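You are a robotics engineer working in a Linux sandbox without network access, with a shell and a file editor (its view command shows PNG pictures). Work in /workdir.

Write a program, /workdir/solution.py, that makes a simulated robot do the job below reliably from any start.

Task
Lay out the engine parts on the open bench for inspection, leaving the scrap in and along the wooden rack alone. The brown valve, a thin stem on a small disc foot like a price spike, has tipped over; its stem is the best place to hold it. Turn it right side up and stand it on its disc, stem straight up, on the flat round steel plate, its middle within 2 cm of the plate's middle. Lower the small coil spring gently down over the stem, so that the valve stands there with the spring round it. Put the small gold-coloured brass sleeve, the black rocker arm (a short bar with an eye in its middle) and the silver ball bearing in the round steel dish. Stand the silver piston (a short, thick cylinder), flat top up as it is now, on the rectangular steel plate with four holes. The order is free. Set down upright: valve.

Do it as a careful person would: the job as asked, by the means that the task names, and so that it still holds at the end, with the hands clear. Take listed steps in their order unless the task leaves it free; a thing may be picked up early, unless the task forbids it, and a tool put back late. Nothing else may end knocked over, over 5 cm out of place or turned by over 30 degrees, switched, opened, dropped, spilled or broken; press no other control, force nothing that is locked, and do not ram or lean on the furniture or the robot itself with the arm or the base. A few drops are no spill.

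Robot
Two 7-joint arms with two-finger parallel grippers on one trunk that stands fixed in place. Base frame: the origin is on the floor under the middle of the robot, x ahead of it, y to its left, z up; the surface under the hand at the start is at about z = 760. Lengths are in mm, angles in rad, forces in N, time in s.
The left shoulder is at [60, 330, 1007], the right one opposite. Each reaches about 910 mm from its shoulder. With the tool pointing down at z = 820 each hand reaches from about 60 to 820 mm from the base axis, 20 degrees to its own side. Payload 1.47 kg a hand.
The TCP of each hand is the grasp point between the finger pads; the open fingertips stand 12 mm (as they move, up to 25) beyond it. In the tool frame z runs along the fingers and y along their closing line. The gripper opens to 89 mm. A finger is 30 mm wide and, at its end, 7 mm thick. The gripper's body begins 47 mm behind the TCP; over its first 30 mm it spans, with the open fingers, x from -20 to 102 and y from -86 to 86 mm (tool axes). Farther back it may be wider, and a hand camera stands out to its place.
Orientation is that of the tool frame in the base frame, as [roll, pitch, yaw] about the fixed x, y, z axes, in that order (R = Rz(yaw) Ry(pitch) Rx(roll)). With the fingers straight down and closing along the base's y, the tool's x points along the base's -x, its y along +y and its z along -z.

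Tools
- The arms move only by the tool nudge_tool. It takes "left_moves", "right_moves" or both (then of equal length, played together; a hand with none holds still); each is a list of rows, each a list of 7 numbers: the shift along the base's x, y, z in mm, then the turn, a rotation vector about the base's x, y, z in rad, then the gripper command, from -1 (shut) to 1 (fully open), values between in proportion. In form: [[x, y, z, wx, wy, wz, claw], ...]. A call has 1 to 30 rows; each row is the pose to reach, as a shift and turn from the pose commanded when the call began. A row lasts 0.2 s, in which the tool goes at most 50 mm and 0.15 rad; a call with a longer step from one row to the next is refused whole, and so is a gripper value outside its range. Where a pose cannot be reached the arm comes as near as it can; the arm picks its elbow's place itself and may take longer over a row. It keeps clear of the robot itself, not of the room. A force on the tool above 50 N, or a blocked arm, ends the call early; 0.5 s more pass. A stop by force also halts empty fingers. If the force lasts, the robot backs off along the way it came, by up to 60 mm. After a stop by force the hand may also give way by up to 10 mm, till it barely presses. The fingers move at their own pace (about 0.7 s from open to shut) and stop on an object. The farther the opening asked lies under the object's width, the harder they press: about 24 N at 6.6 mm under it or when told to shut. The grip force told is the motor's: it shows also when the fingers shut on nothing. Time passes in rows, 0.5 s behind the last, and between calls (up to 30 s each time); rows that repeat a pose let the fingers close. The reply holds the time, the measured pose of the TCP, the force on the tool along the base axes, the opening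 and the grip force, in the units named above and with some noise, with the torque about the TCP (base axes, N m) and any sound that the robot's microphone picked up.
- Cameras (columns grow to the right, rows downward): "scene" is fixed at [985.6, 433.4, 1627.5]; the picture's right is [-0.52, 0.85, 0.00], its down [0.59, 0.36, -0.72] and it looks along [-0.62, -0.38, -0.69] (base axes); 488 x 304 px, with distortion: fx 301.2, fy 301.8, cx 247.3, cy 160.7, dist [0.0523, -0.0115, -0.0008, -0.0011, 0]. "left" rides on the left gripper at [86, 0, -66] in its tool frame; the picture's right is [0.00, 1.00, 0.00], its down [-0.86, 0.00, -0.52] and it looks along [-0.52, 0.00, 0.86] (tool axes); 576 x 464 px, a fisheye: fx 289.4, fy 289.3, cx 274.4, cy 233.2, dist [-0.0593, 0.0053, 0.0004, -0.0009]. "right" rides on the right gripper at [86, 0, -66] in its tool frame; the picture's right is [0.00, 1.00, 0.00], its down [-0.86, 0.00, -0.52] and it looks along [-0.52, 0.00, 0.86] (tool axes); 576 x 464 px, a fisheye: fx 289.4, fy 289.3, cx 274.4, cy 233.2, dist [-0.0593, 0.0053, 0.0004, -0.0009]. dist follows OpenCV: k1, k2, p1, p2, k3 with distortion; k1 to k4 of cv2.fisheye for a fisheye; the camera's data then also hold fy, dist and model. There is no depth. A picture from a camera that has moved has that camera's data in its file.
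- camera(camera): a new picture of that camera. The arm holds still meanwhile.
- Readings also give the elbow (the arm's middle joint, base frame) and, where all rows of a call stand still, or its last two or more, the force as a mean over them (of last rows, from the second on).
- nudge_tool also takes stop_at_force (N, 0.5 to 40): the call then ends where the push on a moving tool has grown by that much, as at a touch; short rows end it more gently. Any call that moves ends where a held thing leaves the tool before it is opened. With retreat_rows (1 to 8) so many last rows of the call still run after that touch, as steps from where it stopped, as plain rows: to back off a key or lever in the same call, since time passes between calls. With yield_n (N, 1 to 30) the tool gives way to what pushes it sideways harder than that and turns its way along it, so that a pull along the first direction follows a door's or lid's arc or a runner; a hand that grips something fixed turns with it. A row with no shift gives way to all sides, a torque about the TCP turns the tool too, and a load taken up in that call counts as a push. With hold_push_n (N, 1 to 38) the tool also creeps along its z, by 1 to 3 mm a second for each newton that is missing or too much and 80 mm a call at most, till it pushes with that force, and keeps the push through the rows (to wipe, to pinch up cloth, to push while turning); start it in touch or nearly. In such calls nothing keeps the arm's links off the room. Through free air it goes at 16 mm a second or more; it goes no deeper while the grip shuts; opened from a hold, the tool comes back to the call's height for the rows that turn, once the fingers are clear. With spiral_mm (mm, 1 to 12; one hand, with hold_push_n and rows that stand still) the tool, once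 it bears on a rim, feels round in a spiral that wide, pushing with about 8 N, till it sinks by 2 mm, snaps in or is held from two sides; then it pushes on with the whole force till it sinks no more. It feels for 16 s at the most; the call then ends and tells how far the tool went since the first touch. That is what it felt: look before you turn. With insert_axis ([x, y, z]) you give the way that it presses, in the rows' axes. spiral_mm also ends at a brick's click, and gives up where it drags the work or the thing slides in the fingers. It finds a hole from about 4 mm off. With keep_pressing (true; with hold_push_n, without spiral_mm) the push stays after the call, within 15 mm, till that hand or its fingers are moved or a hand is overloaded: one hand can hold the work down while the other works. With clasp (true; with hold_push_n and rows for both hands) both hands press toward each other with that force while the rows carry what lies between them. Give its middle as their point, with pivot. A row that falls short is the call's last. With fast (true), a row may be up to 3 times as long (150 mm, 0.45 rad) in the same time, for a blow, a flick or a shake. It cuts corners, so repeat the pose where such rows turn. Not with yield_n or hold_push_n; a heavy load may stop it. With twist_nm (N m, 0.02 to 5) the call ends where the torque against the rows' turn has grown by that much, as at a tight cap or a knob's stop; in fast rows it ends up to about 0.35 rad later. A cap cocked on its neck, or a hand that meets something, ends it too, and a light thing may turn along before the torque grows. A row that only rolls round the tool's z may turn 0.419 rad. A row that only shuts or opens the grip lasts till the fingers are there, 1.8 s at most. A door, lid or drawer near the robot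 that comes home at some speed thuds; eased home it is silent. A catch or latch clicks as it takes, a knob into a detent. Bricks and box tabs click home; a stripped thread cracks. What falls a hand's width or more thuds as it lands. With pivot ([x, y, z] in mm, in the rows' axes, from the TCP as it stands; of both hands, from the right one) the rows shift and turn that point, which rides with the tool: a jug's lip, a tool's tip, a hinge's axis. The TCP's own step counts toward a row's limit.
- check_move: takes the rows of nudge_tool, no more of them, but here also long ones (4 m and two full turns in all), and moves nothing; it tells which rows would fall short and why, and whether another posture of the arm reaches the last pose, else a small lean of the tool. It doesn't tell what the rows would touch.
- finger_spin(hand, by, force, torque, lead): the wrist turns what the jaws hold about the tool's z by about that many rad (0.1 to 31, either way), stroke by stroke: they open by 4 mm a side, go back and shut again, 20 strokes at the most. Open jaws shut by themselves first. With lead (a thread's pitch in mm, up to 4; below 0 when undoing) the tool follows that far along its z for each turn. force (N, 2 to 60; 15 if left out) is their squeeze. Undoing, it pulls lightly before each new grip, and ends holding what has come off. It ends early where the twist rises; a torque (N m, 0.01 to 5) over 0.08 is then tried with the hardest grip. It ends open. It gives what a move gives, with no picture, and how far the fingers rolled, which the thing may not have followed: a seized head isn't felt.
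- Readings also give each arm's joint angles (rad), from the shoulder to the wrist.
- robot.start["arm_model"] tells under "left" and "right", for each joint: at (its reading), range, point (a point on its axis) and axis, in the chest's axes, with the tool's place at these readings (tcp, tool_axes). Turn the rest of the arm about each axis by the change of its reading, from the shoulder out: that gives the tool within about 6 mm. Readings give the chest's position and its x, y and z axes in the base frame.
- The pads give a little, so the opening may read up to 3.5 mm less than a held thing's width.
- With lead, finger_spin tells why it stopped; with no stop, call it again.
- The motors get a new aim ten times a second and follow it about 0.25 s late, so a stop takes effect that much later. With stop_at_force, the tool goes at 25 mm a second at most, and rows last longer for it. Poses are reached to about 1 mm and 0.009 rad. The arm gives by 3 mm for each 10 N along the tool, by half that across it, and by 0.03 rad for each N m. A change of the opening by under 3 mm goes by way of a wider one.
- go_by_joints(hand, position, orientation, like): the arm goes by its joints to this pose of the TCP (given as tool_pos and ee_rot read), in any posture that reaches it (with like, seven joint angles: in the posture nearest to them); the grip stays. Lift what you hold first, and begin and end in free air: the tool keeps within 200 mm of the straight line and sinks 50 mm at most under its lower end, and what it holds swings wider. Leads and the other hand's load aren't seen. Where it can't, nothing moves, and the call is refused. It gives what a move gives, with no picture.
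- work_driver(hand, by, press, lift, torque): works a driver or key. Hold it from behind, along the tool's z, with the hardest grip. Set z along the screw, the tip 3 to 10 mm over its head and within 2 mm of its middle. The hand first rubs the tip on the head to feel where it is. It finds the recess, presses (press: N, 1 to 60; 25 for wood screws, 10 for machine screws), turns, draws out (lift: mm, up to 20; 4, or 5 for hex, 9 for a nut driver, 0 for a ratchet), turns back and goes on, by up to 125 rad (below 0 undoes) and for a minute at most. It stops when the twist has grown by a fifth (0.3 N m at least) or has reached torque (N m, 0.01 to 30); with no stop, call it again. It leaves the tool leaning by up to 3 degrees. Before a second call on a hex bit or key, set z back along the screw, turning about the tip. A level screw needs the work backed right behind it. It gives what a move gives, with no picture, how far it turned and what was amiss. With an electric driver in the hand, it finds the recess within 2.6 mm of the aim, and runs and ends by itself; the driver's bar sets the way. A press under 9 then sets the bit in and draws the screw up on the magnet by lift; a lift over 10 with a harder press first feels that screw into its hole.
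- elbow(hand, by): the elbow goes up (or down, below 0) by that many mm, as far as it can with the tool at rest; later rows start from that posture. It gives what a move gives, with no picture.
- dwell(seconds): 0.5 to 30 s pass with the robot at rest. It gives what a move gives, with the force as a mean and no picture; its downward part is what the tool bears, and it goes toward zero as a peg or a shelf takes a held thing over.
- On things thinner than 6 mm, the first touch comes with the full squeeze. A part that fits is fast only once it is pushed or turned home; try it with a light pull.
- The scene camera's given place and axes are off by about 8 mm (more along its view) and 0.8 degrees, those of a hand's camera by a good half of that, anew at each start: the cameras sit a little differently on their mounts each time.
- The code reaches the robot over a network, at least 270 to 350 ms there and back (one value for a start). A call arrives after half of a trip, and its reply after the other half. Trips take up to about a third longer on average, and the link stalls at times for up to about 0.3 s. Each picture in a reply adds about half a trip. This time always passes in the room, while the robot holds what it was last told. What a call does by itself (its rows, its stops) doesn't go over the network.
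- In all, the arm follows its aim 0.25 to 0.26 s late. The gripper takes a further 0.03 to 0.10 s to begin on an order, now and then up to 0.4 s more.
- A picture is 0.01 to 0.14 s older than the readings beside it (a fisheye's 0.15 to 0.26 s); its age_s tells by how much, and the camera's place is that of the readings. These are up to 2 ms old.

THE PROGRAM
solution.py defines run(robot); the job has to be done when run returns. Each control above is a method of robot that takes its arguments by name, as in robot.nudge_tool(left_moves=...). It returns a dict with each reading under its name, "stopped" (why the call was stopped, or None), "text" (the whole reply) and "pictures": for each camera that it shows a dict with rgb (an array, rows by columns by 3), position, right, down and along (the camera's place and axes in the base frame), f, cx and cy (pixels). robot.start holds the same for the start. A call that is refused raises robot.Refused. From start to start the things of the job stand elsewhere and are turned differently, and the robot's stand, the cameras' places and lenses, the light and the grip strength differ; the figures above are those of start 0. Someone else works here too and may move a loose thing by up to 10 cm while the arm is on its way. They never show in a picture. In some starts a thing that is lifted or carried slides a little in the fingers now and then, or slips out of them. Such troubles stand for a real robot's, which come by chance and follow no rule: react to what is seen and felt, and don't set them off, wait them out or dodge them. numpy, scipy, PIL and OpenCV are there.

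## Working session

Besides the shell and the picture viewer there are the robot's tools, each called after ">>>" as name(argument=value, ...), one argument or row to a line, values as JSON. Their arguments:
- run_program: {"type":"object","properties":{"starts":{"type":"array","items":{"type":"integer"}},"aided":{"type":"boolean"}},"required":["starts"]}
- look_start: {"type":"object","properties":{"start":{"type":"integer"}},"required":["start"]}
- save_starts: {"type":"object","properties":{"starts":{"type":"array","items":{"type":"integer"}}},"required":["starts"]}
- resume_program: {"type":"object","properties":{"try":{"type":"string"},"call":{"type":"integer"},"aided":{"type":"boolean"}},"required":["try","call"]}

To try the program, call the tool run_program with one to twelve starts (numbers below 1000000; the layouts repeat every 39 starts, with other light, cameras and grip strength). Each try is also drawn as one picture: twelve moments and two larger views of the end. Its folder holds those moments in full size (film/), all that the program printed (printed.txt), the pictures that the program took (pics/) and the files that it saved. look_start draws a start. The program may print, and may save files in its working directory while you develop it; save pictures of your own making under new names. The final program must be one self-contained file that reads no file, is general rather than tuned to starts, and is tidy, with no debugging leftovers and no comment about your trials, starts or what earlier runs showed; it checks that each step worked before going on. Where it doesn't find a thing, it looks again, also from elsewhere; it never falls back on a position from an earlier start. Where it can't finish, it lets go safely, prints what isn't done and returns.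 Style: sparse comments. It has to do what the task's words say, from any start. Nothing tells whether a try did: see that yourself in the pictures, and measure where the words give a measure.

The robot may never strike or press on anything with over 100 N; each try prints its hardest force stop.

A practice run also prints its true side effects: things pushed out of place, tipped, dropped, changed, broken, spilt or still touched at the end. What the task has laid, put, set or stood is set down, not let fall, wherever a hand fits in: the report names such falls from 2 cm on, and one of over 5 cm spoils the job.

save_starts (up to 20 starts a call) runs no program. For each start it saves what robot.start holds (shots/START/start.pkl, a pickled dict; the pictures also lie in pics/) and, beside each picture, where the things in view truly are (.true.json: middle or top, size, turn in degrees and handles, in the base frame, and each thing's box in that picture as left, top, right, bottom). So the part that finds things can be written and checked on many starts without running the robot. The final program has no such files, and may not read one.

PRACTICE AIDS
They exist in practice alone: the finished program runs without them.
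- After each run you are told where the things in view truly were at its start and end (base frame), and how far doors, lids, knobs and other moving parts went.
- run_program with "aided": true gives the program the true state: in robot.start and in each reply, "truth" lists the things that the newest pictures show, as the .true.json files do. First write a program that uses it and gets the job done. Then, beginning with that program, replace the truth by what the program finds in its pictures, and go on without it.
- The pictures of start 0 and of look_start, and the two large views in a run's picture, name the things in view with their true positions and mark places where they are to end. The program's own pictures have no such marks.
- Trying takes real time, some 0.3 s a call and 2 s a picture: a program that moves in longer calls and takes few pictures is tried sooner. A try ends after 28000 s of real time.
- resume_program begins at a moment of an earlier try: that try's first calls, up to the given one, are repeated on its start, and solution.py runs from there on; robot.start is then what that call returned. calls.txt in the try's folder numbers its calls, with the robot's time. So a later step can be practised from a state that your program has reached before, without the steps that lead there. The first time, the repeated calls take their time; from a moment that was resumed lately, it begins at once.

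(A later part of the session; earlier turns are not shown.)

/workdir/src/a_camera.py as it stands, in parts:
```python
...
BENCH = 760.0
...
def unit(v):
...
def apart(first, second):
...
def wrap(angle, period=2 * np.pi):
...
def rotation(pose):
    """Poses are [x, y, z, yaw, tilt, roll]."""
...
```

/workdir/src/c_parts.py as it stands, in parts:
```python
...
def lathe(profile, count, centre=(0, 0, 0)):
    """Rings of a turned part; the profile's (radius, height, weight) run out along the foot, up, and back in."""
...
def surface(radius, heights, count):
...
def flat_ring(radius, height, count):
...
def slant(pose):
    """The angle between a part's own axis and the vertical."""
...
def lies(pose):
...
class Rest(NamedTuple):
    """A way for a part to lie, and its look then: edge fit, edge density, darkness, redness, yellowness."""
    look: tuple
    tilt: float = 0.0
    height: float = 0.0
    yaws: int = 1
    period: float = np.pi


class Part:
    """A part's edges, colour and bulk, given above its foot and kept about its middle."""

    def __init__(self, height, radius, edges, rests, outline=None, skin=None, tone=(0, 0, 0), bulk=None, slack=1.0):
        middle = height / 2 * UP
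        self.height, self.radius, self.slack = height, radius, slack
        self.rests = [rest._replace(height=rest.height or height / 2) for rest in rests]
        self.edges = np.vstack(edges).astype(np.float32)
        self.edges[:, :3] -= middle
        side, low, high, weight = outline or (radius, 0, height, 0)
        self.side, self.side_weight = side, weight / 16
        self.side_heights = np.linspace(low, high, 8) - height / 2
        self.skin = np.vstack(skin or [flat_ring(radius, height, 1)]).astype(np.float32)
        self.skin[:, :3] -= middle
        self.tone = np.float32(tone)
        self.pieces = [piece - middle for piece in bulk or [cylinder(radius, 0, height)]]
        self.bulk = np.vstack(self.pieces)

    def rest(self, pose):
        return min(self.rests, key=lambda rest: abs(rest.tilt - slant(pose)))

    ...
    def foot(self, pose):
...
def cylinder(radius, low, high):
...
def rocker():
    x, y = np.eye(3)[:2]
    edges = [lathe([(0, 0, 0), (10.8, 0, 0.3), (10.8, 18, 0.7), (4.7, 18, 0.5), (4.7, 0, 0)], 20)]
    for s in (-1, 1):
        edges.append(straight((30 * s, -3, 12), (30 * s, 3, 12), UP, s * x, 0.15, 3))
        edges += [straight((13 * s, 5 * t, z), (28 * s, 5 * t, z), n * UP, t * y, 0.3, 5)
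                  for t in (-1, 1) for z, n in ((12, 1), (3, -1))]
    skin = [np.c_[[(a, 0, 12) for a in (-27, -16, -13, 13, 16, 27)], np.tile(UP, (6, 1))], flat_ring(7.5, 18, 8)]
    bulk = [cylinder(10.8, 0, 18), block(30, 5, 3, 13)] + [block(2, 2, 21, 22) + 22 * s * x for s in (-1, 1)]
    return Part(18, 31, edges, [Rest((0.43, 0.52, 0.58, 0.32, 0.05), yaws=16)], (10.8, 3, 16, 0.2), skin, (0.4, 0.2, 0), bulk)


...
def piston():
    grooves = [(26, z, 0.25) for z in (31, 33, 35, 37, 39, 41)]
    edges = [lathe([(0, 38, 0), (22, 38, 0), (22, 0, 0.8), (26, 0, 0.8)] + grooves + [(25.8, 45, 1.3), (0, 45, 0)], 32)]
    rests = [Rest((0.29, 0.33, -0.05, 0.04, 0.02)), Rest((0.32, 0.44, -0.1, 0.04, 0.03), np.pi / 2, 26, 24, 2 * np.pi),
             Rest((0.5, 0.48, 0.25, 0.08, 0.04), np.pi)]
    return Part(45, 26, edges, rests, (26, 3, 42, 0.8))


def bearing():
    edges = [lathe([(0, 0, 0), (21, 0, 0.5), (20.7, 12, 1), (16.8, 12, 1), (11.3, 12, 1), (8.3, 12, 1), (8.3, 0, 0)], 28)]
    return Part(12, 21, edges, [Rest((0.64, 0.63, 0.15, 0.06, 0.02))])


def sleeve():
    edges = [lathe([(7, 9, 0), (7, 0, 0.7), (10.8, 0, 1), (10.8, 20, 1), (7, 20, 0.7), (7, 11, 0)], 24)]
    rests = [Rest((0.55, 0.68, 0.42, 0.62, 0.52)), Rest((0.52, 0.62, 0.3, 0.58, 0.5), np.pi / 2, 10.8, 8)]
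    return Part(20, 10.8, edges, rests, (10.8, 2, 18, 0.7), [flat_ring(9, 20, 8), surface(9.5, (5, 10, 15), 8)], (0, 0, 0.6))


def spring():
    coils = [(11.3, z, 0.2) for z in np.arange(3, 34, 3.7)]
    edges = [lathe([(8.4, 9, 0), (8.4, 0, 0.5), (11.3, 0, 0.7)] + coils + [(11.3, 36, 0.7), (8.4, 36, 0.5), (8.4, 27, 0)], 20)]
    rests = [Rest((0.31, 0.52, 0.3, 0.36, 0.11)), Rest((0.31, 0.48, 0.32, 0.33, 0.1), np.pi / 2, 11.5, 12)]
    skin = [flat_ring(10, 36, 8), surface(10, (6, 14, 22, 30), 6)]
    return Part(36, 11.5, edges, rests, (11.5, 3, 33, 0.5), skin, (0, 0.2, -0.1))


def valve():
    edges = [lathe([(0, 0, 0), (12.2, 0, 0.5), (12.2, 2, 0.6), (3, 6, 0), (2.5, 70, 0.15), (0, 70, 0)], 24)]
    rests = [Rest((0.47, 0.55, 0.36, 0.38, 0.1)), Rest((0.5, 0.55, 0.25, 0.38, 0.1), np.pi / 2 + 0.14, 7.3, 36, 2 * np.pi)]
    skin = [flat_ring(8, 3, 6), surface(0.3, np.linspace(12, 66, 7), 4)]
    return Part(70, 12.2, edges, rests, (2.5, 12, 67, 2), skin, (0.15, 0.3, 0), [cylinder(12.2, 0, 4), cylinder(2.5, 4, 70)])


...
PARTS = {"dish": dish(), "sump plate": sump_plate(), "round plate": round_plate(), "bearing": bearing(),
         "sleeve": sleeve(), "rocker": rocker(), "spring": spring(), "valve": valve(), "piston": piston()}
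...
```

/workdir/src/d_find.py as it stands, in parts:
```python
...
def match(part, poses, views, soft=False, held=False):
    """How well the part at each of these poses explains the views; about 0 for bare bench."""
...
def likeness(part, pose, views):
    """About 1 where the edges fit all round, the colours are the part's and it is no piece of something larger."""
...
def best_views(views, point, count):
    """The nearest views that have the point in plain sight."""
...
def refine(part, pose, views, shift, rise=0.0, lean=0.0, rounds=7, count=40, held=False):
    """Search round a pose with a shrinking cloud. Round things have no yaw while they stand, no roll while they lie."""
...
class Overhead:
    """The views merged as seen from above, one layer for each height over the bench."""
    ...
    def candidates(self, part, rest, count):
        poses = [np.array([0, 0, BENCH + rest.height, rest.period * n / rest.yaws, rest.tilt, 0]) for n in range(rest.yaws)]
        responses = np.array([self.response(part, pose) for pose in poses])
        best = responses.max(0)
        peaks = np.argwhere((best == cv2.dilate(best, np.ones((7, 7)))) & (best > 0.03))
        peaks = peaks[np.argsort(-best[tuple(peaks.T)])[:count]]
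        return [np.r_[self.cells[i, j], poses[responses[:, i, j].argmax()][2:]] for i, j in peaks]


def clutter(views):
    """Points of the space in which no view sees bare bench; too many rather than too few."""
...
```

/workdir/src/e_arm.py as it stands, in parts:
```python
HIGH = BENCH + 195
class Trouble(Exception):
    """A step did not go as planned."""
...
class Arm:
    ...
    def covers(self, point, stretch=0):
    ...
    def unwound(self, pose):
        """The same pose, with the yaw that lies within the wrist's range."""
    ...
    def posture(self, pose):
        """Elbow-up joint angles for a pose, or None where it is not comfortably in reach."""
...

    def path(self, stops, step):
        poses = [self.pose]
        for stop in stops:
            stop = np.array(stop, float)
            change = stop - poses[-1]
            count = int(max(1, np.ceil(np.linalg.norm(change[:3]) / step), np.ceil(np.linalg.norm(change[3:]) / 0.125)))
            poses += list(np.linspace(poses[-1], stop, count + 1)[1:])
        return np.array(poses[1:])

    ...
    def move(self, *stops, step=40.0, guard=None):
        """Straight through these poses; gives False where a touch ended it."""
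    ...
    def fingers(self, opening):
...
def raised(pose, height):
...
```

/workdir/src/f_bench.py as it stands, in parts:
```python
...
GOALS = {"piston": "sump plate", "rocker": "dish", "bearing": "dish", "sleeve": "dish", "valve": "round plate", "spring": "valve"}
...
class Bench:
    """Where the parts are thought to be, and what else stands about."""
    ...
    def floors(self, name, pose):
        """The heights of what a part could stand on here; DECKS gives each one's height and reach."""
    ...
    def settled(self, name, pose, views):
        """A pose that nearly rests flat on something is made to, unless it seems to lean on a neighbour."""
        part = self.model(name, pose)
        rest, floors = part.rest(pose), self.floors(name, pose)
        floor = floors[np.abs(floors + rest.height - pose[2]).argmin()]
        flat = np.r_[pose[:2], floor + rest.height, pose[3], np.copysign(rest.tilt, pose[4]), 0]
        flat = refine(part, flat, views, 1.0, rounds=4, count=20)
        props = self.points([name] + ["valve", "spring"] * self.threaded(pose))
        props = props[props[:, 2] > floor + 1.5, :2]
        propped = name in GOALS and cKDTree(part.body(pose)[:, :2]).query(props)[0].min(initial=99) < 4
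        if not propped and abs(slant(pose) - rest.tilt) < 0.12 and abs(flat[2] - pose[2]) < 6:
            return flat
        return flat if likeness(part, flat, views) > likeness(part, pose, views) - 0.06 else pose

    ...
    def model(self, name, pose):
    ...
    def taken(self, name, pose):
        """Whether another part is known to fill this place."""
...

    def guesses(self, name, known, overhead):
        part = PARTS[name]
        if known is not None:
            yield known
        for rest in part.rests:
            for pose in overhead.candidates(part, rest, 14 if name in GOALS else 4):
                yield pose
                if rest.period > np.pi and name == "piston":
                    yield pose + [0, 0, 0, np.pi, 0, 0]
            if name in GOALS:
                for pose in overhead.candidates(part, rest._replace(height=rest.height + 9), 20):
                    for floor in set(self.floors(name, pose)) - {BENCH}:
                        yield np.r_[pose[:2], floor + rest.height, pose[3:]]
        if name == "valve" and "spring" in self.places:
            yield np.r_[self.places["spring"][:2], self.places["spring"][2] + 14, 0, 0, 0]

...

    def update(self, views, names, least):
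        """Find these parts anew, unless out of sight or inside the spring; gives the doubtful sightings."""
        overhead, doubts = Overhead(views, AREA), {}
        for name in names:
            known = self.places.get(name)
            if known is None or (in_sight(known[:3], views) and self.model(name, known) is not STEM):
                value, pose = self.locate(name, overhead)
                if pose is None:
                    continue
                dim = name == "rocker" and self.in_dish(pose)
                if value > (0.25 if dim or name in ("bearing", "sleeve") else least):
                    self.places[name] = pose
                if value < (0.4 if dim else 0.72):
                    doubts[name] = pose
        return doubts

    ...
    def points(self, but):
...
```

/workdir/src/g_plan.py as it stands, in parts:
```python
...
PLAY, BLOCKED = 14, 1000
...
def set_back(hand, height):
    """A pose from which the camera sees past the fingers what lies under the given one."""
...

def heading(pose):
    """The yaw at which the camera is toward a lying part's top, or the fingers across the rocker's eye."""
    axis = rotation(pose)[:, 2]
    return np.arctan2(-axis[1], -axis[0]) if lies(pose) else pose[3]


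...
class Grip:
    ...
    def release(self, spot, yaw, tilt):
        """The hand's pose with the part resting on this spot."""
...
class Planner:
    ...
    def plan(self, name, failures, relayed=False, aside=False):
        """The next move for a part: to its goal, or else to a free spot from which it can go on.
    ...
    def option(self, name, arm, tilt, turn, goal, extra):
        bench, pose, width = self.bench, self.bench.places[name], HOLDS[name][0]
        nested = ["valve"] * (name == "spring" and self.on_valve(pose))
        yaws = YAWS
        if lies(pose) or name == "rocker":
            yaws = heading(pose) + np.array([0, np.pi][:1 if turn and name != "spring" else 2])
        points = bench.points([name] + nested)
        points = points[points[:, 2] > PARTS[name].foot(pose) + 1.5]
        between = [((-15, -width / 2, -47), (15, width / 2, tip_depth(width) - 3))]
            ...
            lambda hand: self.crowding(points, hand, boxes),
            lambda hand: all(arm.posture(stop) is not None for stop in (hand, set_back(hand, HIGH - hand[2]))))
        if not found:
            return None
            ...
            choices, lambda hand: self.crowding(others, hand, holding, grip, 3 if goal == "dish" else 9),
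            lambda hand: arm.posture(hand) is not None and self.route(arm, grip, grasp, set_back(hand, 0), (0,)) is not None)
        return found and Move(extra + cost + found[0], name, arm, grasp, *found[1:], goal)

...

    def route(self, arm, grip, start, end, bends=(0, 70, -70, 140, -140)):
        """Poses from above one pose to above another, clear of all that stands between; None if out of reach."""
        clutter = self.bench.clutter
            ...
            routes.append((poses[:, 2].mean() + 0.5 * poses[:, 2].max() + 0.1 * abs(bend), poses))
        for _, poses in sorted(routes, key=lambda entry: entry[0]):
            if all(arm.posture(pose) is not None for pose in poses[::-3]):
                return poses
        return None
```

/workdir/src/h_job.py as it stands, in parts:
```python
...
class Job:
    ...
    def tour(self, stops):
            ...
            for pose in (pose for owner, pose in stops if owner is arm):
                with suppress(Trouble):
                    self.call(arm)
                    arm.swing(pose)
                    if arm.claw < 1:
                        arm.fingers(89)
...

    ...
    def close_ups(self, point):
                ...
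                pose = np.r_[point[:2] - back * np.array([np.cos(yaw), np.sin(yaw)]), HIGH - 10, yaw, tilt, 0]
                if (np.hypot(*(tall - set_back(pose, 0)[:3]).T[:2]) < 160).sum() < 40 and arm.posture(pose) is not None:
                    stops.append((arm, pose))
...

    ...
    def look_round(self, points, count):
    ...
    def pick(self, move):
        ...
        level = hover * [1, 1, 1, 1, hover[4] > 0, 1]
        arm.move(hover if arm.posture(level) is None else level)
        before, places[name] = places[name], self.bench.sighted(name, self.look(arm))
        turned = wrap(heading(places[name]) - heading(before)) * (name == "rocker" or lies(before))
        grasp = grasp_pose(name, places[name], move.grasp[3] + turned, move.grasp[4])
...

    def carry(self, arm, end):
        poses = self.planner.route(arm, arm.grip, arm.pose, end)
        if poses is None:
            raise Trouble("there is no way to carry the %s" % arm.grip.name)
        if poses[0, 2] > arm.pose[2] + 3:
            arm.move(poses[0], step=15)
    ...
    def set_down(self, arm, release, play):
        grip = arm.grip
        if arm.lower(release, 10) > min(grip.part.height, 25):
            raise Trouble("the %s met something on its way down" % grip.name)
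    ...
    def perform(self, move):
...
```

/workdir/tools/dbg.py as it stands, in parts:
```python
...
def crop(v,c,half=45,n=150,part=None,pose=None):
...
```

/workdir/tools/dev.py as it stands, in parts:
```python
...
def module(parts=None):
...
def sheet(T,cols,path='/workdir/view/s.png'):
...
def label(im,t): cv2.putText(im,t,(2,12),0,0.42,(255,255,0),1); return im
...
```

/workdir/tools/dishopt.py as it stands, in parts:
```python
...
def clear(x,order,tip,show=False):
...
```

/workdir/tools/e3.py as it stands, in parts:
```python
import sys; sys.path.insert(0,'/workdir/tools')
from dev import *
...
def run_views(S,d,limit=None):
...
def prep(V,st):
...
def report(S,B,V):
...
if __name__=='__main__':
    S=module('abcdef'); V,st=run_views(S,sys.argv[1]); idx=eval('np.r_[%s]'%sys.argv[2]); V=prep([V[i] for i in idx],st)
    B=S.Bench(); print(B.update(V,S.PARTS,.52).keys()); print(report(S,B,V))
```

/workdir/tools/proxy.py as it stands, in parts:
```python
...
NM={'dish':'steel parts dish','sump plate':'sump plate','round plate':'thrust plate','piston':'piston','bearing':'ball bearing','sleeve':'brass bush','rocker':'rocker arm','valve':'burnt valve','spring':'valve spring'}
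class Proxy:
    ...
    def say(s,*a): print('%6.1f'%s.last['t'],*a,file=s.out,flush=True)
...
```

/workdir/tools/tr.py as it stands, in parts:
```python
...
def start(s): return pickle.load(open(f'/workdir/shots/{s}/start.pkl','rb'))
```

View /workdir/view/s.png

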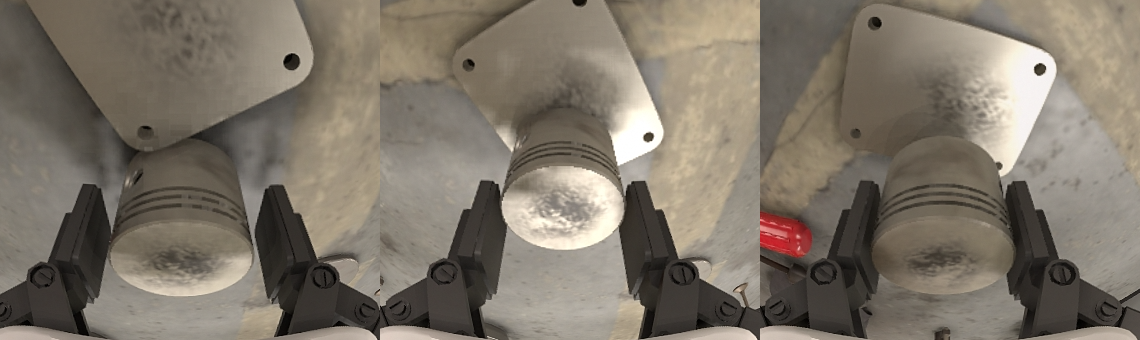

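```bash
cd /workdir && cat > tools/ed.py <<'E'
def sub(f,a,b):
    f=f if '/' in f else [g for g in __import__('glob').glob('/workdir/src/%s_*.py'%f)][0]
    s=open(f).read(); assert s.count(a)==1,(f,a,s.count(a)); open(f,'w').write(s.replace(a,b))
E
cp -r src /tmp/src_011 && python3 - <<'E'
import sys; sys.path.insert(0,'tools')
from ed import sub
sub('e','''            with suppress(Trouble):
                self.move(raised(self.pose, min(60, HIGH - self.pose[2])), step=15)
                self.move(raised(self.pose, HIGH - self.pose[2]))
''','''            if self.pose[2] < BENCH + 100:
                with suppress(Trouble):
                    self.move(raised(self.pose, 60), step=15)
            inward = np.r_[unit((self.shoulder - self.pose[:3])[:2]), 0, 0, 0, 0]
            tops = [raised(self.pose, HIGH - self.pose[2]) + shift * inward for shift in (0, 30, -30, 70, -70)]
            with suppress(Trouble):
                self.move(next((top for top in tops if self.posture(top) is not None), tops[0]))
''')
sub('g','''            lambda hand: arm.posture(hand) is not None and self.route(arm, grip, grasp, set_back(hand, 0), (0,)) is not None)''',
'''            lambda hand: arm.reaches([hand]) and arm.reaches(self.routes(arm, grip, grasp, set_back(hand, 0), (0,))[0][::-3]))''')
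sub('g','''            lambda hand: all(arm.posture(stop) is not None for stop in (hand, set_back(hand, HIGH - hand[2]))))''',
'''            lambda hand: arm.reaches([hand, set_back(hand, HIGH - hand[2])]))''')
sub('g','''    def route(self, arm, grip, start, end, bends=(0, 70, -70, 140, -140)):
        """Poses from above one pose to above another, clear of all that stands between; None if out of reach."""''',
'''    def routes(self, arm, grip, start, end, bends=(0, 70, -70, 140, -140)):
        """Ways from above one pose to above another, clear of all that stands between; the lowest first."""''')
sub('g','''        for _, poses in sorted(routes, key=lambda entry: entry[0]):
            if all(arm.posture(pose) is not None for pose in poses[::-3]):
                return poses
        return None
''','''        return [poses for _, poses in sorted(routes, key=lambda entry: entry[0])]
''')
sub('e','''    def path(self, stops, step):''','''    def reaches(self, poses):
        return all(self.posture(pose) is not None for pose in poses)

    def path(self, stops, step):''')
sub('e','if self.posture(top) is not None','if self.reaches([top])')
sub('h','''        poses = self.planner.route(arm, arm.grip, arm.pose, end)
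        if poses is None:
            raise Trouble("there is no way to carry the %s" % arm.grip.name)
''','''        routes = self.planner.routes(arm, arm.grip, arm.pose, end)
        poses = next((poses for poses in routes if arm.reaches(poses[::-3])), routes[0])
''')
sub('h','and arm.posture(pose) is not None','and arm.reaches([pose])')
sub('h','arm.move(hover if arm.posture(level) is None else level)','arm.move(level if arm.reaches([level]) else hover)')
sub('h','min(grip.part.height, 25)','min(grip.part.height, 35)')

sub('c','''    period: float = np.pi

''','''    period: float = np.pi
    roll: float = 0.0

    def pose(self, place, yaw):
        return np.r_[place[:2], BENCH + self.height, yaw, self.tilt, self.roll]

''')
sub('c','''        return min(self.rests, key=lambda rest: abs(rest.tilt - slant(pose)))''','''        return min(self.rests, key=lambda rest: abs(rest.tilt + rest.roll - slant(pose)))''')
sub('c','''[Rest((0.43, 0.52, 0.58, 0.32, 0.05), yaws=16)], (10.8, 3, 16, 0.2)''','''rests, (10.8, 3, 16, 0.2)''')
sub('c','''    return Part(18, 31, edges''','''    rests = [Rest((0.43, 0.52, 0.58, 0.32, 0.05), yaws=16), Rest((0.4, 0.52, 0.55, 0.3, 0.05), 0, 10.8, 32, 2 * np.pi, np.pi / 2)]
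    return Part(18, 31, edges''')
sub('c','''    edges = [lathe([(0, 0, 0), (21, 0, 0.5), (20.7, 12, 1), (16.8, 12, 1), (11.3, 12, 1), (8.3, 12, 1), (8.3, 0, 0)], 28)]
    return Part(12, 21, edges, [Rest((0.64, 0.63, 0.15, 0.06, 0.02))])''','''    face = [(20.7, 12, 1), (16.8, 12, 1), (11.3, 12, 1), (8.3, 12, 1)]
    edges = [lathe([(8.3, 6, 0)] + [(radius, 0, 0.7) for radius, _, _ in face[::-1]] + face + [(8.3, 6, 0)], 28)]
    rests = [Rest((0.64, 0.63, 0.15, 0.06, 0.02)), Rest((0.48, 0.52, 0.03, 0.03, 0.01), np.pi / 2, 21, 16)]
    return Part(12, 21, edges, rests, (21, 2, 10, 0.15))''')
sub('c','''surface(0.3, np.linspace(12, 66, 7), 4)]''','''surface(0.3, np.linspace(12, 66, 7), 4)]''')
sub('d','''        poses = [np.array([0, 0, BENCH + rest.height, rest.period * n / rest.yaws, rest.tilt, 0]) for n in range(rest.yaws)]''',
'''        poses = [rest.pose(np.zeros(2), rest.period * n / rest.yaws) for n in range(rest.yaws)]''')
E
cat > tools/mess.py <<'E'
def _mess():
    FS=Job.first_survey
    def first_survey(j):
        FS(j); P=j.robot; pl=j.planner; B=j.bench
        seed=int(abs(P.start['right_tool_pos'][0]*10+P.start['left_tool_pos'][1]*1000+P.start['left_wrist_force'][1]*77)); rng=np.random.default_rng(seed)
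        names=list(rng.permutation(MESS_PARTS))[:MESS_COUNT]
        for n in names:
            n=str(n); mode=rng.choice(MESS_MODES[n])
            if n not in B.places or slant(B.places[n])>0.3: continue
            P.say('MESS',n,mode)
            if mode in('tip','invert'):
                t0=-0.15 if n!='bearing' else -0.3
                ms=[m for a in j.arms for m in [pl.option(n,a,t0,1.3 if n!='bearing' else 1.57,None,0)] if m and m.cost<BLOCKED]
                if not ms: continue
                j.perform(min(ms,key=lambda m:m.cost))
                if mode=='invert' and n in B.places and lies(B.places[n]):
                    B.places[n]=B.places[n]+[0,0,0,np.pi,0,0]
                    m=pl.plan(n,0)
                    if m and m.cost<BLOCKED: j.perform(m)
            else:
                goal={'rim':'dish','edge':'round plate' if n in('valve','spring') else 'sump plate'}[mode]
                if goal not in B.places: continue
                ms=[m for a in j.arms for m in [pl.option(n,a,0,0,None,0)] if m and m.cost<BLOCKED and a.covers(B.places[goal],30)]
                if not ms: continue
                m=min(ms,key=lambda m:m.cost); a=m.arm
                try:
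                    j.pick(m); pts=B.points([n,goal]); best=None
                    for k in range(60):
                        ang=rng.uniform(0,6.28); r=rng.uniform(57,68) if mode=='rim' else 40+rng.uniform(0,6)
                        spot=np.r_[B.places[goal][:2]+r*np.array([np.cos(ang),np.sin(ang)]),BENCH+(26 if mode=='rim' else 7)+rng.uniform(8,16)]
                        h=a.unwound(a.grip.release(spot,a.pose[3]+rng.uniform(-1,1),0))
                        c=min(cKDTree(np.vstack([pts,B.clutter[B.clutter[:,2]<790]])[:,:2]).query(spot[:2])[0],60)
                        if a.reaches([h]) and (not best or c>best[0]): best=(c,h)
                    j.carry(a,best[1]); a.move(best[1],guard=4)
                except Trouble as e: P.say('mess trouble',e)
                a.grip=None; a.fingers(89); B.places.pop(n,None); j.fallen.add(n); j.look_round([a.pose],4)
            P.say('MESSED',n,{k:P.T[NM[n]][k] for k in('centre','tilt')})
        for n in GOALS: j.moves[n]=j.failures[n]=0
        j.relayed.clear(); P.say('MESS DONE'); globals()['TIME_LIMIT']=P.last['t']+1100
    Job.first_survey=first_survey
MESS_PARTS=['piston','rocker','bearing','sleeve','valve','spring']; MESS_COUNT=3
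MESS_MODES={'piston':['tip','invert','rim'],'rocker':['rim','rim','tip'],'bearing':['rim','rim','tip'],'sleeve':['tip','rim'],'valve':['tip','rim','edge'],'spring':['tip','rim','edge']}
_mess()
E
export OMP_NUM_THREADS=1 OPENBLAS_NUM_THREADS=1; python3 tools/c1.py runs/011_start94 bearing 33:37 33:57 37:57;  python3 tools/c1.py runs/011_start94 bearing 0:12; python3 tools/c1.py runs/011_start72 bearing 0:12 0:14
```

```text
[521.14 279.24 781.26   0.57   1.57   0.  ] L 0.68 [0.39 0.27 0.32 0.   0.53 0.04 0.04 0.02] (0.48, 0.52, 0.03, 0.03, 0.01) [33, 35, 36]
[520.65 279.29 781.53   0.63   1.57   0.  ] L 0.65 [ 0.38  0.26  0.29  0.    0.52 -0.01  0.01  0.01] (0.48, 0.52, 0.03, 0.03, 0.01) [55, 33, 35, 50, 52]
[520.57 278.94 781.69   0.63   1.57   0.  ] L 0.54 [0.34 0.19 0.33 0.   0.54 0.06 0.01 0.01] (0.48, 0.52, 0.03, 0.03, 0.01) [55, 50, 52, 46, 51]
[ 395.16 -286.21  765.79    1.3     0.      0.  ] L 0.89 [0.61 0.55 0.31 0.   0.65 0.23 0.07 0.02] (0.64, 0.63, 0.15, 0.06, 0.02) [11, 6, 7, 0, 5]
[463.53 -31.01 765.51   1.3    0.     0.  ] L 0.32 [0.41 0.29 0.31 0.   0.6  0.27 0.19 0.05] (0.64, 0.63, 0.15, 0.06, 0.02) [8, 7, 0, 5, 11]
[463.79 -31.21 765.36   1.3    0.     0.  ] L 0.48 [0.44 0.32 0.29 0.   0.61 0.19 0.15 0.04] (0.64, 0.63, 0.15, 0.06, 0.02) [12, 13, 8, 7, 0]
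```

```bash
cd /workdir && python3 - <<'E'
import sys; sys.path.insert(0,'tools')
from ed import sub
sub('c','Rest((0.48, 0.52, 0.03, 0.03, 0.01), np.pi / 2, 21, 16)','Rest((0.38, 0.52, 0.03, 0.03, 0.01), np.pi / 2, 21, 16)')
sub('c','''    skin = [flat_ring(8, 3, 6), surface(0.3, np.linspace(12, 66, 7), 4)]''','''    skin = [flat_ring(8, 3, 6), surface(0.3, np.linspace(12, 66, 7), 4)] + [flat_ring(0, z, 1) for z in range(15, 70, 10)]''')
sub('c','''bulk=None, slack=1.0):''','''bulk=None, slack=1.0, leans=()):''')
sub('c','''        self.bulk = np.vstack(self.pieces)
''','''        self.bulk = np.vstack(self.pieces)
        self.leans = [Rest((), tilt, -self.foot(np.array([0, 0, 0, 0, tilt, 0])), 24, 2 * np.pi) for tilt in leans]
''')
sub('c','(21, 2, 10, 0.15))','(21, 2, 10, 0.15), leans=(0.5, 1.05))')
sub('c','skin, (0.4, 0.2, 0), bulk)','skin, (0.4, 0.2, 0), bulk, leans=(0.45, 0.9))')
sub('c','''    return Part(70, 12.2, edges, rests, (2.5, 12, 67, 2), skin, (0.15, 0.3, 0), [cylinder(12.2, 0, 4), cylinder(2.5, 4, 70)])''',
'''    bulk = [cylinder(12.2, 0, 4), cylinder(2.5, 4, 70)]
    return Part(70, 12.2, edges, rests, (2.5, 12, 67, 2), skin, (0.15, 0.3, 0), bulk, leans=(1.0, 1.35, 2.05))''')
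sub('c','(11.5, 3, 33, 0.5), skin, (0, 0.2, -0.1))','(11.5, 3, 33, 0.5), skin, (0, 0.2, -0.1), leans=(0.4, 1.15))')
sub('c','(26, 3, 42, 0.8))','(26, 3, 42, 0.8), leans=(0.3,))')
sub('c','''    return Part(20, 10.8, edges, rests, (10.8, 2, 18, 0.7), [flat_ring(9, 20, 8), surface(9.5, (5, 10, 15), 8)], (0, 0, 0.6))''',
'''    skin = [flat_ring(9, 20, 8), surface(9.5, (5, 10, 15), 8)]
    return Part(20, 10.8, edges, rests, (10.8, 2, 18, 0.7), skin, (0, 0, 0.6), leans=(0.8,))''')
sub('f','''        flat = np.r_[pose[:2], floor + rest.height, pose[3], np.copysign(rest.tilt, pose[4]), 0]
''','''        flat = np.r_[pose[:2], floor + rest.height, pose[3], pose[4] if rest.roll else np.copysign(rest.tilt, pose[4]), rest.roll]
''')
sub('f','abs(slant(pose) - rest.tilt) < 0.12','abs(slant(pose) - slant(flat)) < 0.12')
s=open('src/f_bench.py').read(); a=s.index('    def guesses'); b=s.index('    def update')
s=s[:a]+'''    def guesses(self, name, overhead):
        """Poses in which the part might lie flat, on the bench or on another thing."""
        part = PARTS[name]
        for rest in part.rests:
            for pose in overhead.candidates(part, rest, 12 if name in GOALS else 4):
                yield pose
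                if rest.period > np.pi and name == "piston":
                    yield pose + [0, 0, 0, np.pi, 0, 0]
            if name in GOALS:
                for pose in overhead.candidates(part, rest._replace(height=rest.height + 9), 20):
                    for floor in set(self.floors(name, pose)) - {BENCH}:
                        yield np.r_[pose[:2], floor + rest.height, pose[3:]]
        if name == "valve" and "spring" in self.places:
            yield np.r_[self.places["spring"][:2], self.places["spring"][2] + 14, 0, 0, 0]

    def trials(self, name, poses, views, lean, bonus=0.0):
        """Each promising pose, fitted: how like the part it is, and what it was fitted with."""
        for pose in poses:
            part, near = self.model(name, pose), best_views(views, pose[:3], 5)
            if near and (bonus or match(part, pose[None], near, True)[0] > 0.05):
                pose = refine(part, pose, near, 2.5, 2.5, lean, rounds=5, count=26)
                if not self.taken(name, pose):
                    yield likeness(part, pose, near) + bonus, (part, pose, near)

    def locate(self, name, overhead):
        """The likeliest pose of a part and how like the part it is; where it was last seen, less is asked of it."""
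        known, lean = self.places.pop(name, None), 0.03 * (name in GOALS)
        leaning = (pose for rest in PARTS[name].leans for pose in overhead.candidates(PARTS[name], rest, 8))
        stages = [([] if known is None else [known], lean, 0.3, 1.05), (self.guesses(name, overhead), lean, 0, 0.75), (leaning, 0.1, 0, 0)]
        best = (0.0, None)
        for poses, freedom, bonus, enough in stages:
            best = max([best, *self.trials(name, poses, overhead.views, freedom, bonus)], key=lambda trial: trial[0])
            if best[0] > enough:
                break
        value, fit = best
        return value, fit and self.settled(name, refine(*fit, 1.5, 1.5, 1.5 * lean), fit[2])

'''+s[b:]
open('src/f_bench.py','w').write(s)
sub('g','''def heading(pose):
    """The yaw at which the camera is toward a lying part's top, or the fingers across the rocker's eye."""
    axis = rotation(pose)[:, 2]
    return np.arctan2(-axis[1], -axis[0]) if lies(pose) else pose[3]
''','''def heading(name, pose):
    """The yaw at which the fingers are across the rocker's eye, or the camera toward a lying part's top."""
    axis = rotation(pose)[:, 2]
    return pose[3] if name == "rocker" else np.arctan2(-axis[1], -axis[0])


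def askew(name, pose):
    """Whether the part can be held from one side only."""
    return name == "rocker" or slant(pose) > 0.25 and slant(pose) < 2.9
''')
sub('g','''    axis = rotation(pose)[:, 2]
    return -axis if''','''    axis = rotation(pose * [1, 1, 1, 1, 1, name != "rocker"])[:, 2]
    return -axis if''')
sub('g','''        if lies(pose) or name == "rocker":
            yaws = heading(pose) + np.array([0, np.pi][:1 if turn and name != "spring" else 2])''','''        if askew(name, pose):
            yaws = heading(name, pose) + np.array([0, np.pi][:1 if turn and name != "spring" else 2])''')
sub('g','slant(pose) > 0.25 and slant(pose) < 2.9','0.25 < slant(pose) < 2.9')
sub('h','wrap(heading(places[name]) - heading(before)) * (name == "rocker" or lies(before))','wrap(heading(name, places[name]) - heading(name, before)) * askew(name, before)')
E
cat > tools/e4.py <<'E'
import sys; sys.path.insert(0,'/workdir/tools')
from e3 import *
S=module('abcdef')
for a in sys.argv[1:]:
    d,r=a.split('@'); idx=eval('np.r_[%s]'%r); V,st=run_views(S,glob.glob('runs/'+d)[0],idx.max()+1); V=prep([V[i] for i in idx],st)
    t=time.time(); B=S.Bench(); dd=B.update(V,S.PARTS,.52); print(a,'%.0fs'%(time.time()-t),list(dd),report(S,B,V))
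E
export OMP_NUM_THREADS=1 OPENBLAS_NUM_THREADS=1; (python3 tools/e4.py 011_start72@0:12 011_start72@0:14 010_start33@0:12 & python3 tools/e4.py 011_start94@33:37 011_start94@33:45 011_start94@0:12; wait)
```

```text
011_start94@33:37 48s ['bearing', 'spring', 'valve']  | dish 0.97 [-0.3  0.5  0. ] 0 | sump plate 0.87 [ 0.1 -0.2  0. ] 0 | round plate 0.85 [ 1.7 -0.3  0. ] 0 | bearing 0.19 [346.4 106.3  -5.9] -7 | sleeve 0.98 [0.7 0.9 0. ] 0 | rocker 0.77 [-0.2  0.7 -2. ] 0 | spring LOST | valve 0.67 [-0.5 -0.5 -0.8] -3 | piston 0.99 [ 0.  -0.6  0.5] 0
011_start94@33:45 64s ['bearing', 'valve']  | dish 0.92 [-0.3  0.6  0. ] 0 | sump plate 0.89 [ 0.1 -0.3  0. ] 0 | round plate 0.82 [ 0.9 -0.4  0. ] 0 | bearing 0.63 [ 323.4 -579.2    1.4] -37 | sleeve 0.84 [0.5 0.1 0. ] 0 | rocker 0.74 [-0.1  0.6 -2. ] 0 | spring 0.98 [-0.6 -0.2  0. ] 0 | valve LOST | piston 0.94 [ 1.  -0.8  0.5] 0
011_start94@0:12 57s ['valve']  | dish 1.02 [-0.3  0.4  0. ] 0 | sump plate 1.09 [ 0.2 -0.5  0. ] 0 | round plate 0.87 [ 1.  -0.5  0. ] 0 | bearing 0.88 [ 0.2 -0.2  0. ] 0 | sleeve 0.88 [0.6 0.1 0. ] 0 | rocker 0.80 [ 0.3 -1.3 -2. ] 0 | spring 0.96 [-0.2 -0.1  0. ] 0 | valve LOST | piston 0.97 [ 0.4 -0.4  0.5] 0
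011_start72@0:12 64s ['bearing', 'valve']  | dish 0.98 [-1.   0.8  0. ] 0 | sump plate 1.07 [ 0.2 -0.1  0. ] 0 | round plate 0.92 [ 0.6 -0.9  0. ] 0 | bearing 0.29 [ 0.6 -0.1  0. ] 0 | sleeve 0.86 [0.9 0.1 0. ] 0 | rocker 0.81 [-0.6 -1.  -2. ] 0 | spring 0.81 [0.5 0.2 0. ] 0 | valve 0.64 [0.5 1.3 0. ] 0 | piston 1.08 [0.3 0.4 0.5] 0
011_start72@0:14 67s ['bearing', 'valve']  | dish 0.98 [-0.6  1.   0. ] 0 | sump plate 1.10 [ 0.4 -0.2  0. ] 0 | round plate 0.95 [ 1.2 -0.8  0. ] 0 | bearing 0.41 [ 0.9 -0.3  0. ] 0 | sleeve 0.87 [0.9 0.2 0. ] 0 | rocker 0.80 [-0.5 -1.  -2. ] 0 | spring 1.09 [ 1.  -0.5  0. ] 0 | valve 0.64 [0.4 0.5 0. ] 0 | piston 1.08 [0.3 0.4 0.5] 0
010_start33@0:12 60s ['bearing', 'valve']  | dish 1.05 [1.  1.1 0. ] 0 | sump plate 1.07 [0.8 0.7 0. ] 0 | round plate 1.08 [0.4 1.1 0. ] 0 | bearing 0.46 [284.  460.8  15.4] 66 | sleeve 0.87 [0.3 0.8 0. ] 0 | rocker 0.87 [ 1.   0.3 -2. ] 0 | spring 0.89 [0.7 0.3 0. ] 0 | valve LOST | piston 0.83 [1.  0.2 0.5] 0
```

```bash
cd /workdir && head -3 runs/011_start94/notes.txt | cut -c1-300; cat > tools/e5.py <<'E'
import sys; sys.path.insert(0,'/workdir/tools')
from e3 import *
from dbg import crop
S=module('abcdef'); TT=[]
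for a in sys.argv[1:]:
    d,r,names=a.split('@'); idx=eval('np.r_[%s]'%r); V,st=run_views(S,glob.glob('runs/'+d)[0],idx.max()+1); V=prep([V[i] for i in idx],st)
    T=V[-1].truth; O=S.Overhead(V,S.AREA)
    for n in names.split(','):
        B=S.Bench(); B.places={m:np.r_[T[NM[m]]['centre'],np.radians(T[NM[m]]['yaw'] if 'yaw' in T[NM[m]] else 0),np.radians(T[NM[m]]['tilt']),0] for m in S.PARTS if m!=n and list(S.PARTS).index(m)<list(S.PARTS).index(n)}
        c=np.array(T[NM[n]]['centre'],float); p=S.PARTS[n]; print(a,n,'true',c,T[NM[n]]['tilt'])
        for rest in p.rests+p.leans:
            cs=O.candidates(p,rest,300); k=[i for i,q in enumerate(cs) if S.apart(q,c)<8]
            print('   rest %.2f %.2f'%(rest.tilt,rest.roll),'rank',k[:2],cs[k[0]] if k else '', '%.2f'%S.match(p,cs[k[0]][None],S.best_views(V,c,5),True)[0] if k else '')
        t=time.time(); R=list(B.trials(n,B.guesses(n,O),V,0.03)); t1=time.time()-t
        R2=list(B.trials(n,(q for rest in p.leans for q in O.candidates(p,rest,8)),V,0.1))
        print('   trials',len(R),len(R2),'%.0fs %.0fs'%(t1,time.time()-t-t1))
        for v,(pp,q,near) in sorted(R+R2,key=lambda e:-e[0])[:6]:
            print('   %.2f'%v,q,'TRUE' if S.apart(q,c)<6 else ''); TT.append(label(crop(near[0],q[:3],55,200,part=pp,pose=q),'%s %.2f'%(n,v)))
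        while len(TT)%6: TT.append(TT[0]*0)
sheet(TT,6)
E
export OMP_NUM_THREADS=1 OPENBLAS_NUM_THREADS=1; python3 tools/e5.py 011_start94@33:45@bearing,valve 011_start94@0:12@valve 010_start33@0:12@bearing,valve
```

```text
  43.6 UPDATE 12 views: dish 1.03  | sump plate 1.09  | round plate 0.87  | bearing 0.94  | sleeve 0.86  | rocker 0.84  | spring 0.97  | valve 0.74 e[-0.3 -0.3 -0.2] dt-3 | piston 0.97  cpu 53
  43.6 MOVE piston left -> sump plate cost 0 [464. 216. 796.] 2.62 0.00 [600. 184. 804.] 2.62 0.00 cpu 53
  83.4    sighted piston L0.94 e[-0.2 -0.5  0.5] dt0 pic 13
011_start94@33:45@bearing,valve bearing true [520. 279. 781.] 90
   rest 0.00 0.00 rank [22] [520. 275. 766.   0.   0.   0.] 0.10
   rest 1.57 0.00 rank []  
   rest 0.50 0.00 rank [5] [520.   277.5  775.31   4.19   0.5    0.  ] 0.17
   rest 1.05 0.00 rank [89] [525.   282.5  781.16   3.93   1.05   0.  ] 0.14
   trials 25 16 6s 5s
   0.64 [ 843.69 -300.14  782.69    6.02    0.93    0.  ] 
   0.18 [ 686.88 -117.57  780.01    2.53    1.58    0.  ] 
   0.02 [ 867.32 -274.97  780.52    0.02    1.02    0.  ] 
   0.01 [521.04 278.85 776.59   4.19   0.55   0.07] TRUE
   -0.04 [557.37 309.74 774.96   1.31   0.42   0.08] 
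   -0.05 [555.99 311.12 773.09   0.     0.     0.  ] 
011_start94@33:45@bearing,valve valve true [438.  25. 771.] 103
   rest 0.00 0.00 rank []  
   rest 1.71 0.00 rank [13] [437.5   25.   767.3    1.05   1.71   0.  ] 0.51
   rest 1.00 0.00 rank [48] [437.5   20.   789.1    0.79   1.     0.  ] 0.24
   rest 1.35 0.00 rank [28] [437.5   25.   779.48   1.05   1.35   0.  ] 0.36
   rest 2.05 0.00 rank [26] [437.5   22.5  777.93   1.05   2.05   0.  ] 0.41
   trials 22 24 5s 5s
   0.04 [807.36  12.04 777.51   4.01   1.79   0.  ] 
   0.03 [808.93  10.66 772.58   4.04   1.7    0.  ] 
   -0.02 [805.82   9.62 789.22   3.86   1.29   0.  ] 
   -0.03 [805.43  10.82 781.49   3.98   1.51   0.  ] 
   -0.03 [ 697.04 -107.2   780.54    0.83    1.47    0.  ] 
   -0.14 [ 694.31 -109.6   775.77    0.81    1.82    0.  ] 
011_start94@0:12@valve valve true [438.  25. 771.] 103
   rest 0.00 0.00 rank []  
   rest 1.71 0.00 rank [13] [437.5   22.5  767.3    1.05   1.71   0.  ] 0.52
   rest 1.00 0.00 rank [48] [440.    22.5  789.1    0.79   1.     0.  ] 0.23
   rest 1.35 0.00 rank [25] [437.5   25.   779.48   1.05   1.35   0.  ] 0.36
   rest 2.05 0.00 rank [23] [437.5   22.5  777.93   1.05   2.05   0.  ] 0.42
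   trials 22 24 5s 6s
   0.07 [808.98  10.73 772.31   4.03   1.7    0.  ] 
   0.02 [806.73  11.88 778.62   4.02   1.8    0.  ] 
   -0.01 [ 696.57 -107.28  781.1     0.83    1.47    0.  ] 
   -0.02 [805.84   9.7  789.21   3.86   1.29   0.  ] 
   -0.02 [805.44  10.73 781.15   3.98   1.54   0.  ] 
   -0.14 [ 694.43 -109.03  776.08    0.84    1.82    0.  ] 
010_start33@0:12@bearing,valve bearing true [463. -31. 766.] 0
   rest 0.00 0.00 rank [2] [462.5 -32.5 766.    0.    0.    0. ] 0.29
   rest 1.57 0.00 rank []  
   rest 0.50 0.00 rank [2] [462.5  -27.5  775.31   5.24   0.5    0.  ] 0.22
   rest 1.05 0.00 rank [11] [462.5  -37.5  781.16   4.71   1.05   0.  ] 0.19
   trials 24 16 6s 5s
   0.46 [747.06 429.86 781.     5.39   1.15   0.  ] 
   0.36 [725.2  404.53 780.66   2.38   1.53   0.  ] 
   0.31 [463.64 -30.72 764.63   0.     0.    -0.02] TRUE
   0.16 [463.56 -28.73 770.57   5.24   0.37  -0.03] TRUE
   0.13 [ 739.72 -118.84  779.23    2.41    1.56    0.  ] 
   0.04 [865.38 539.08 774.03   4.13   0.98   0.  ] 
010_start33@0:12@bearing,valve valve true [457. -20. 807.] 0
   rest 0.00 0.00 rank [9] [457.5 -20.  795.    0.    0.    0. ] 0.40
   rest 1.71 0.00 rank []  
   rest 1.00 0.00 rank []  
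   rest 1.35 0.00 rank []  
   rest 2.05 0.00 rank []  
   trials 23 24 6s 5s
   0.68 [458.15 -18.02 805.52   0.     0.     0.01] TRUE
   0.03 [ 746.42 -107.28  777.59    0.83    1.38    0.  ] 
   -0.01 [856.89  12.   779.74   3.96   1.57   0.  ] 
   -0.01 [858.38  13.67 777.37   4.07   1.87   0.  ] 
   -0.06 [860.19  12.6  772.56   4.02   1.71   0.  ] 
   -0.10 [ 746.12 -108.56  770.97    0.81    1.7     0.  ] 
```

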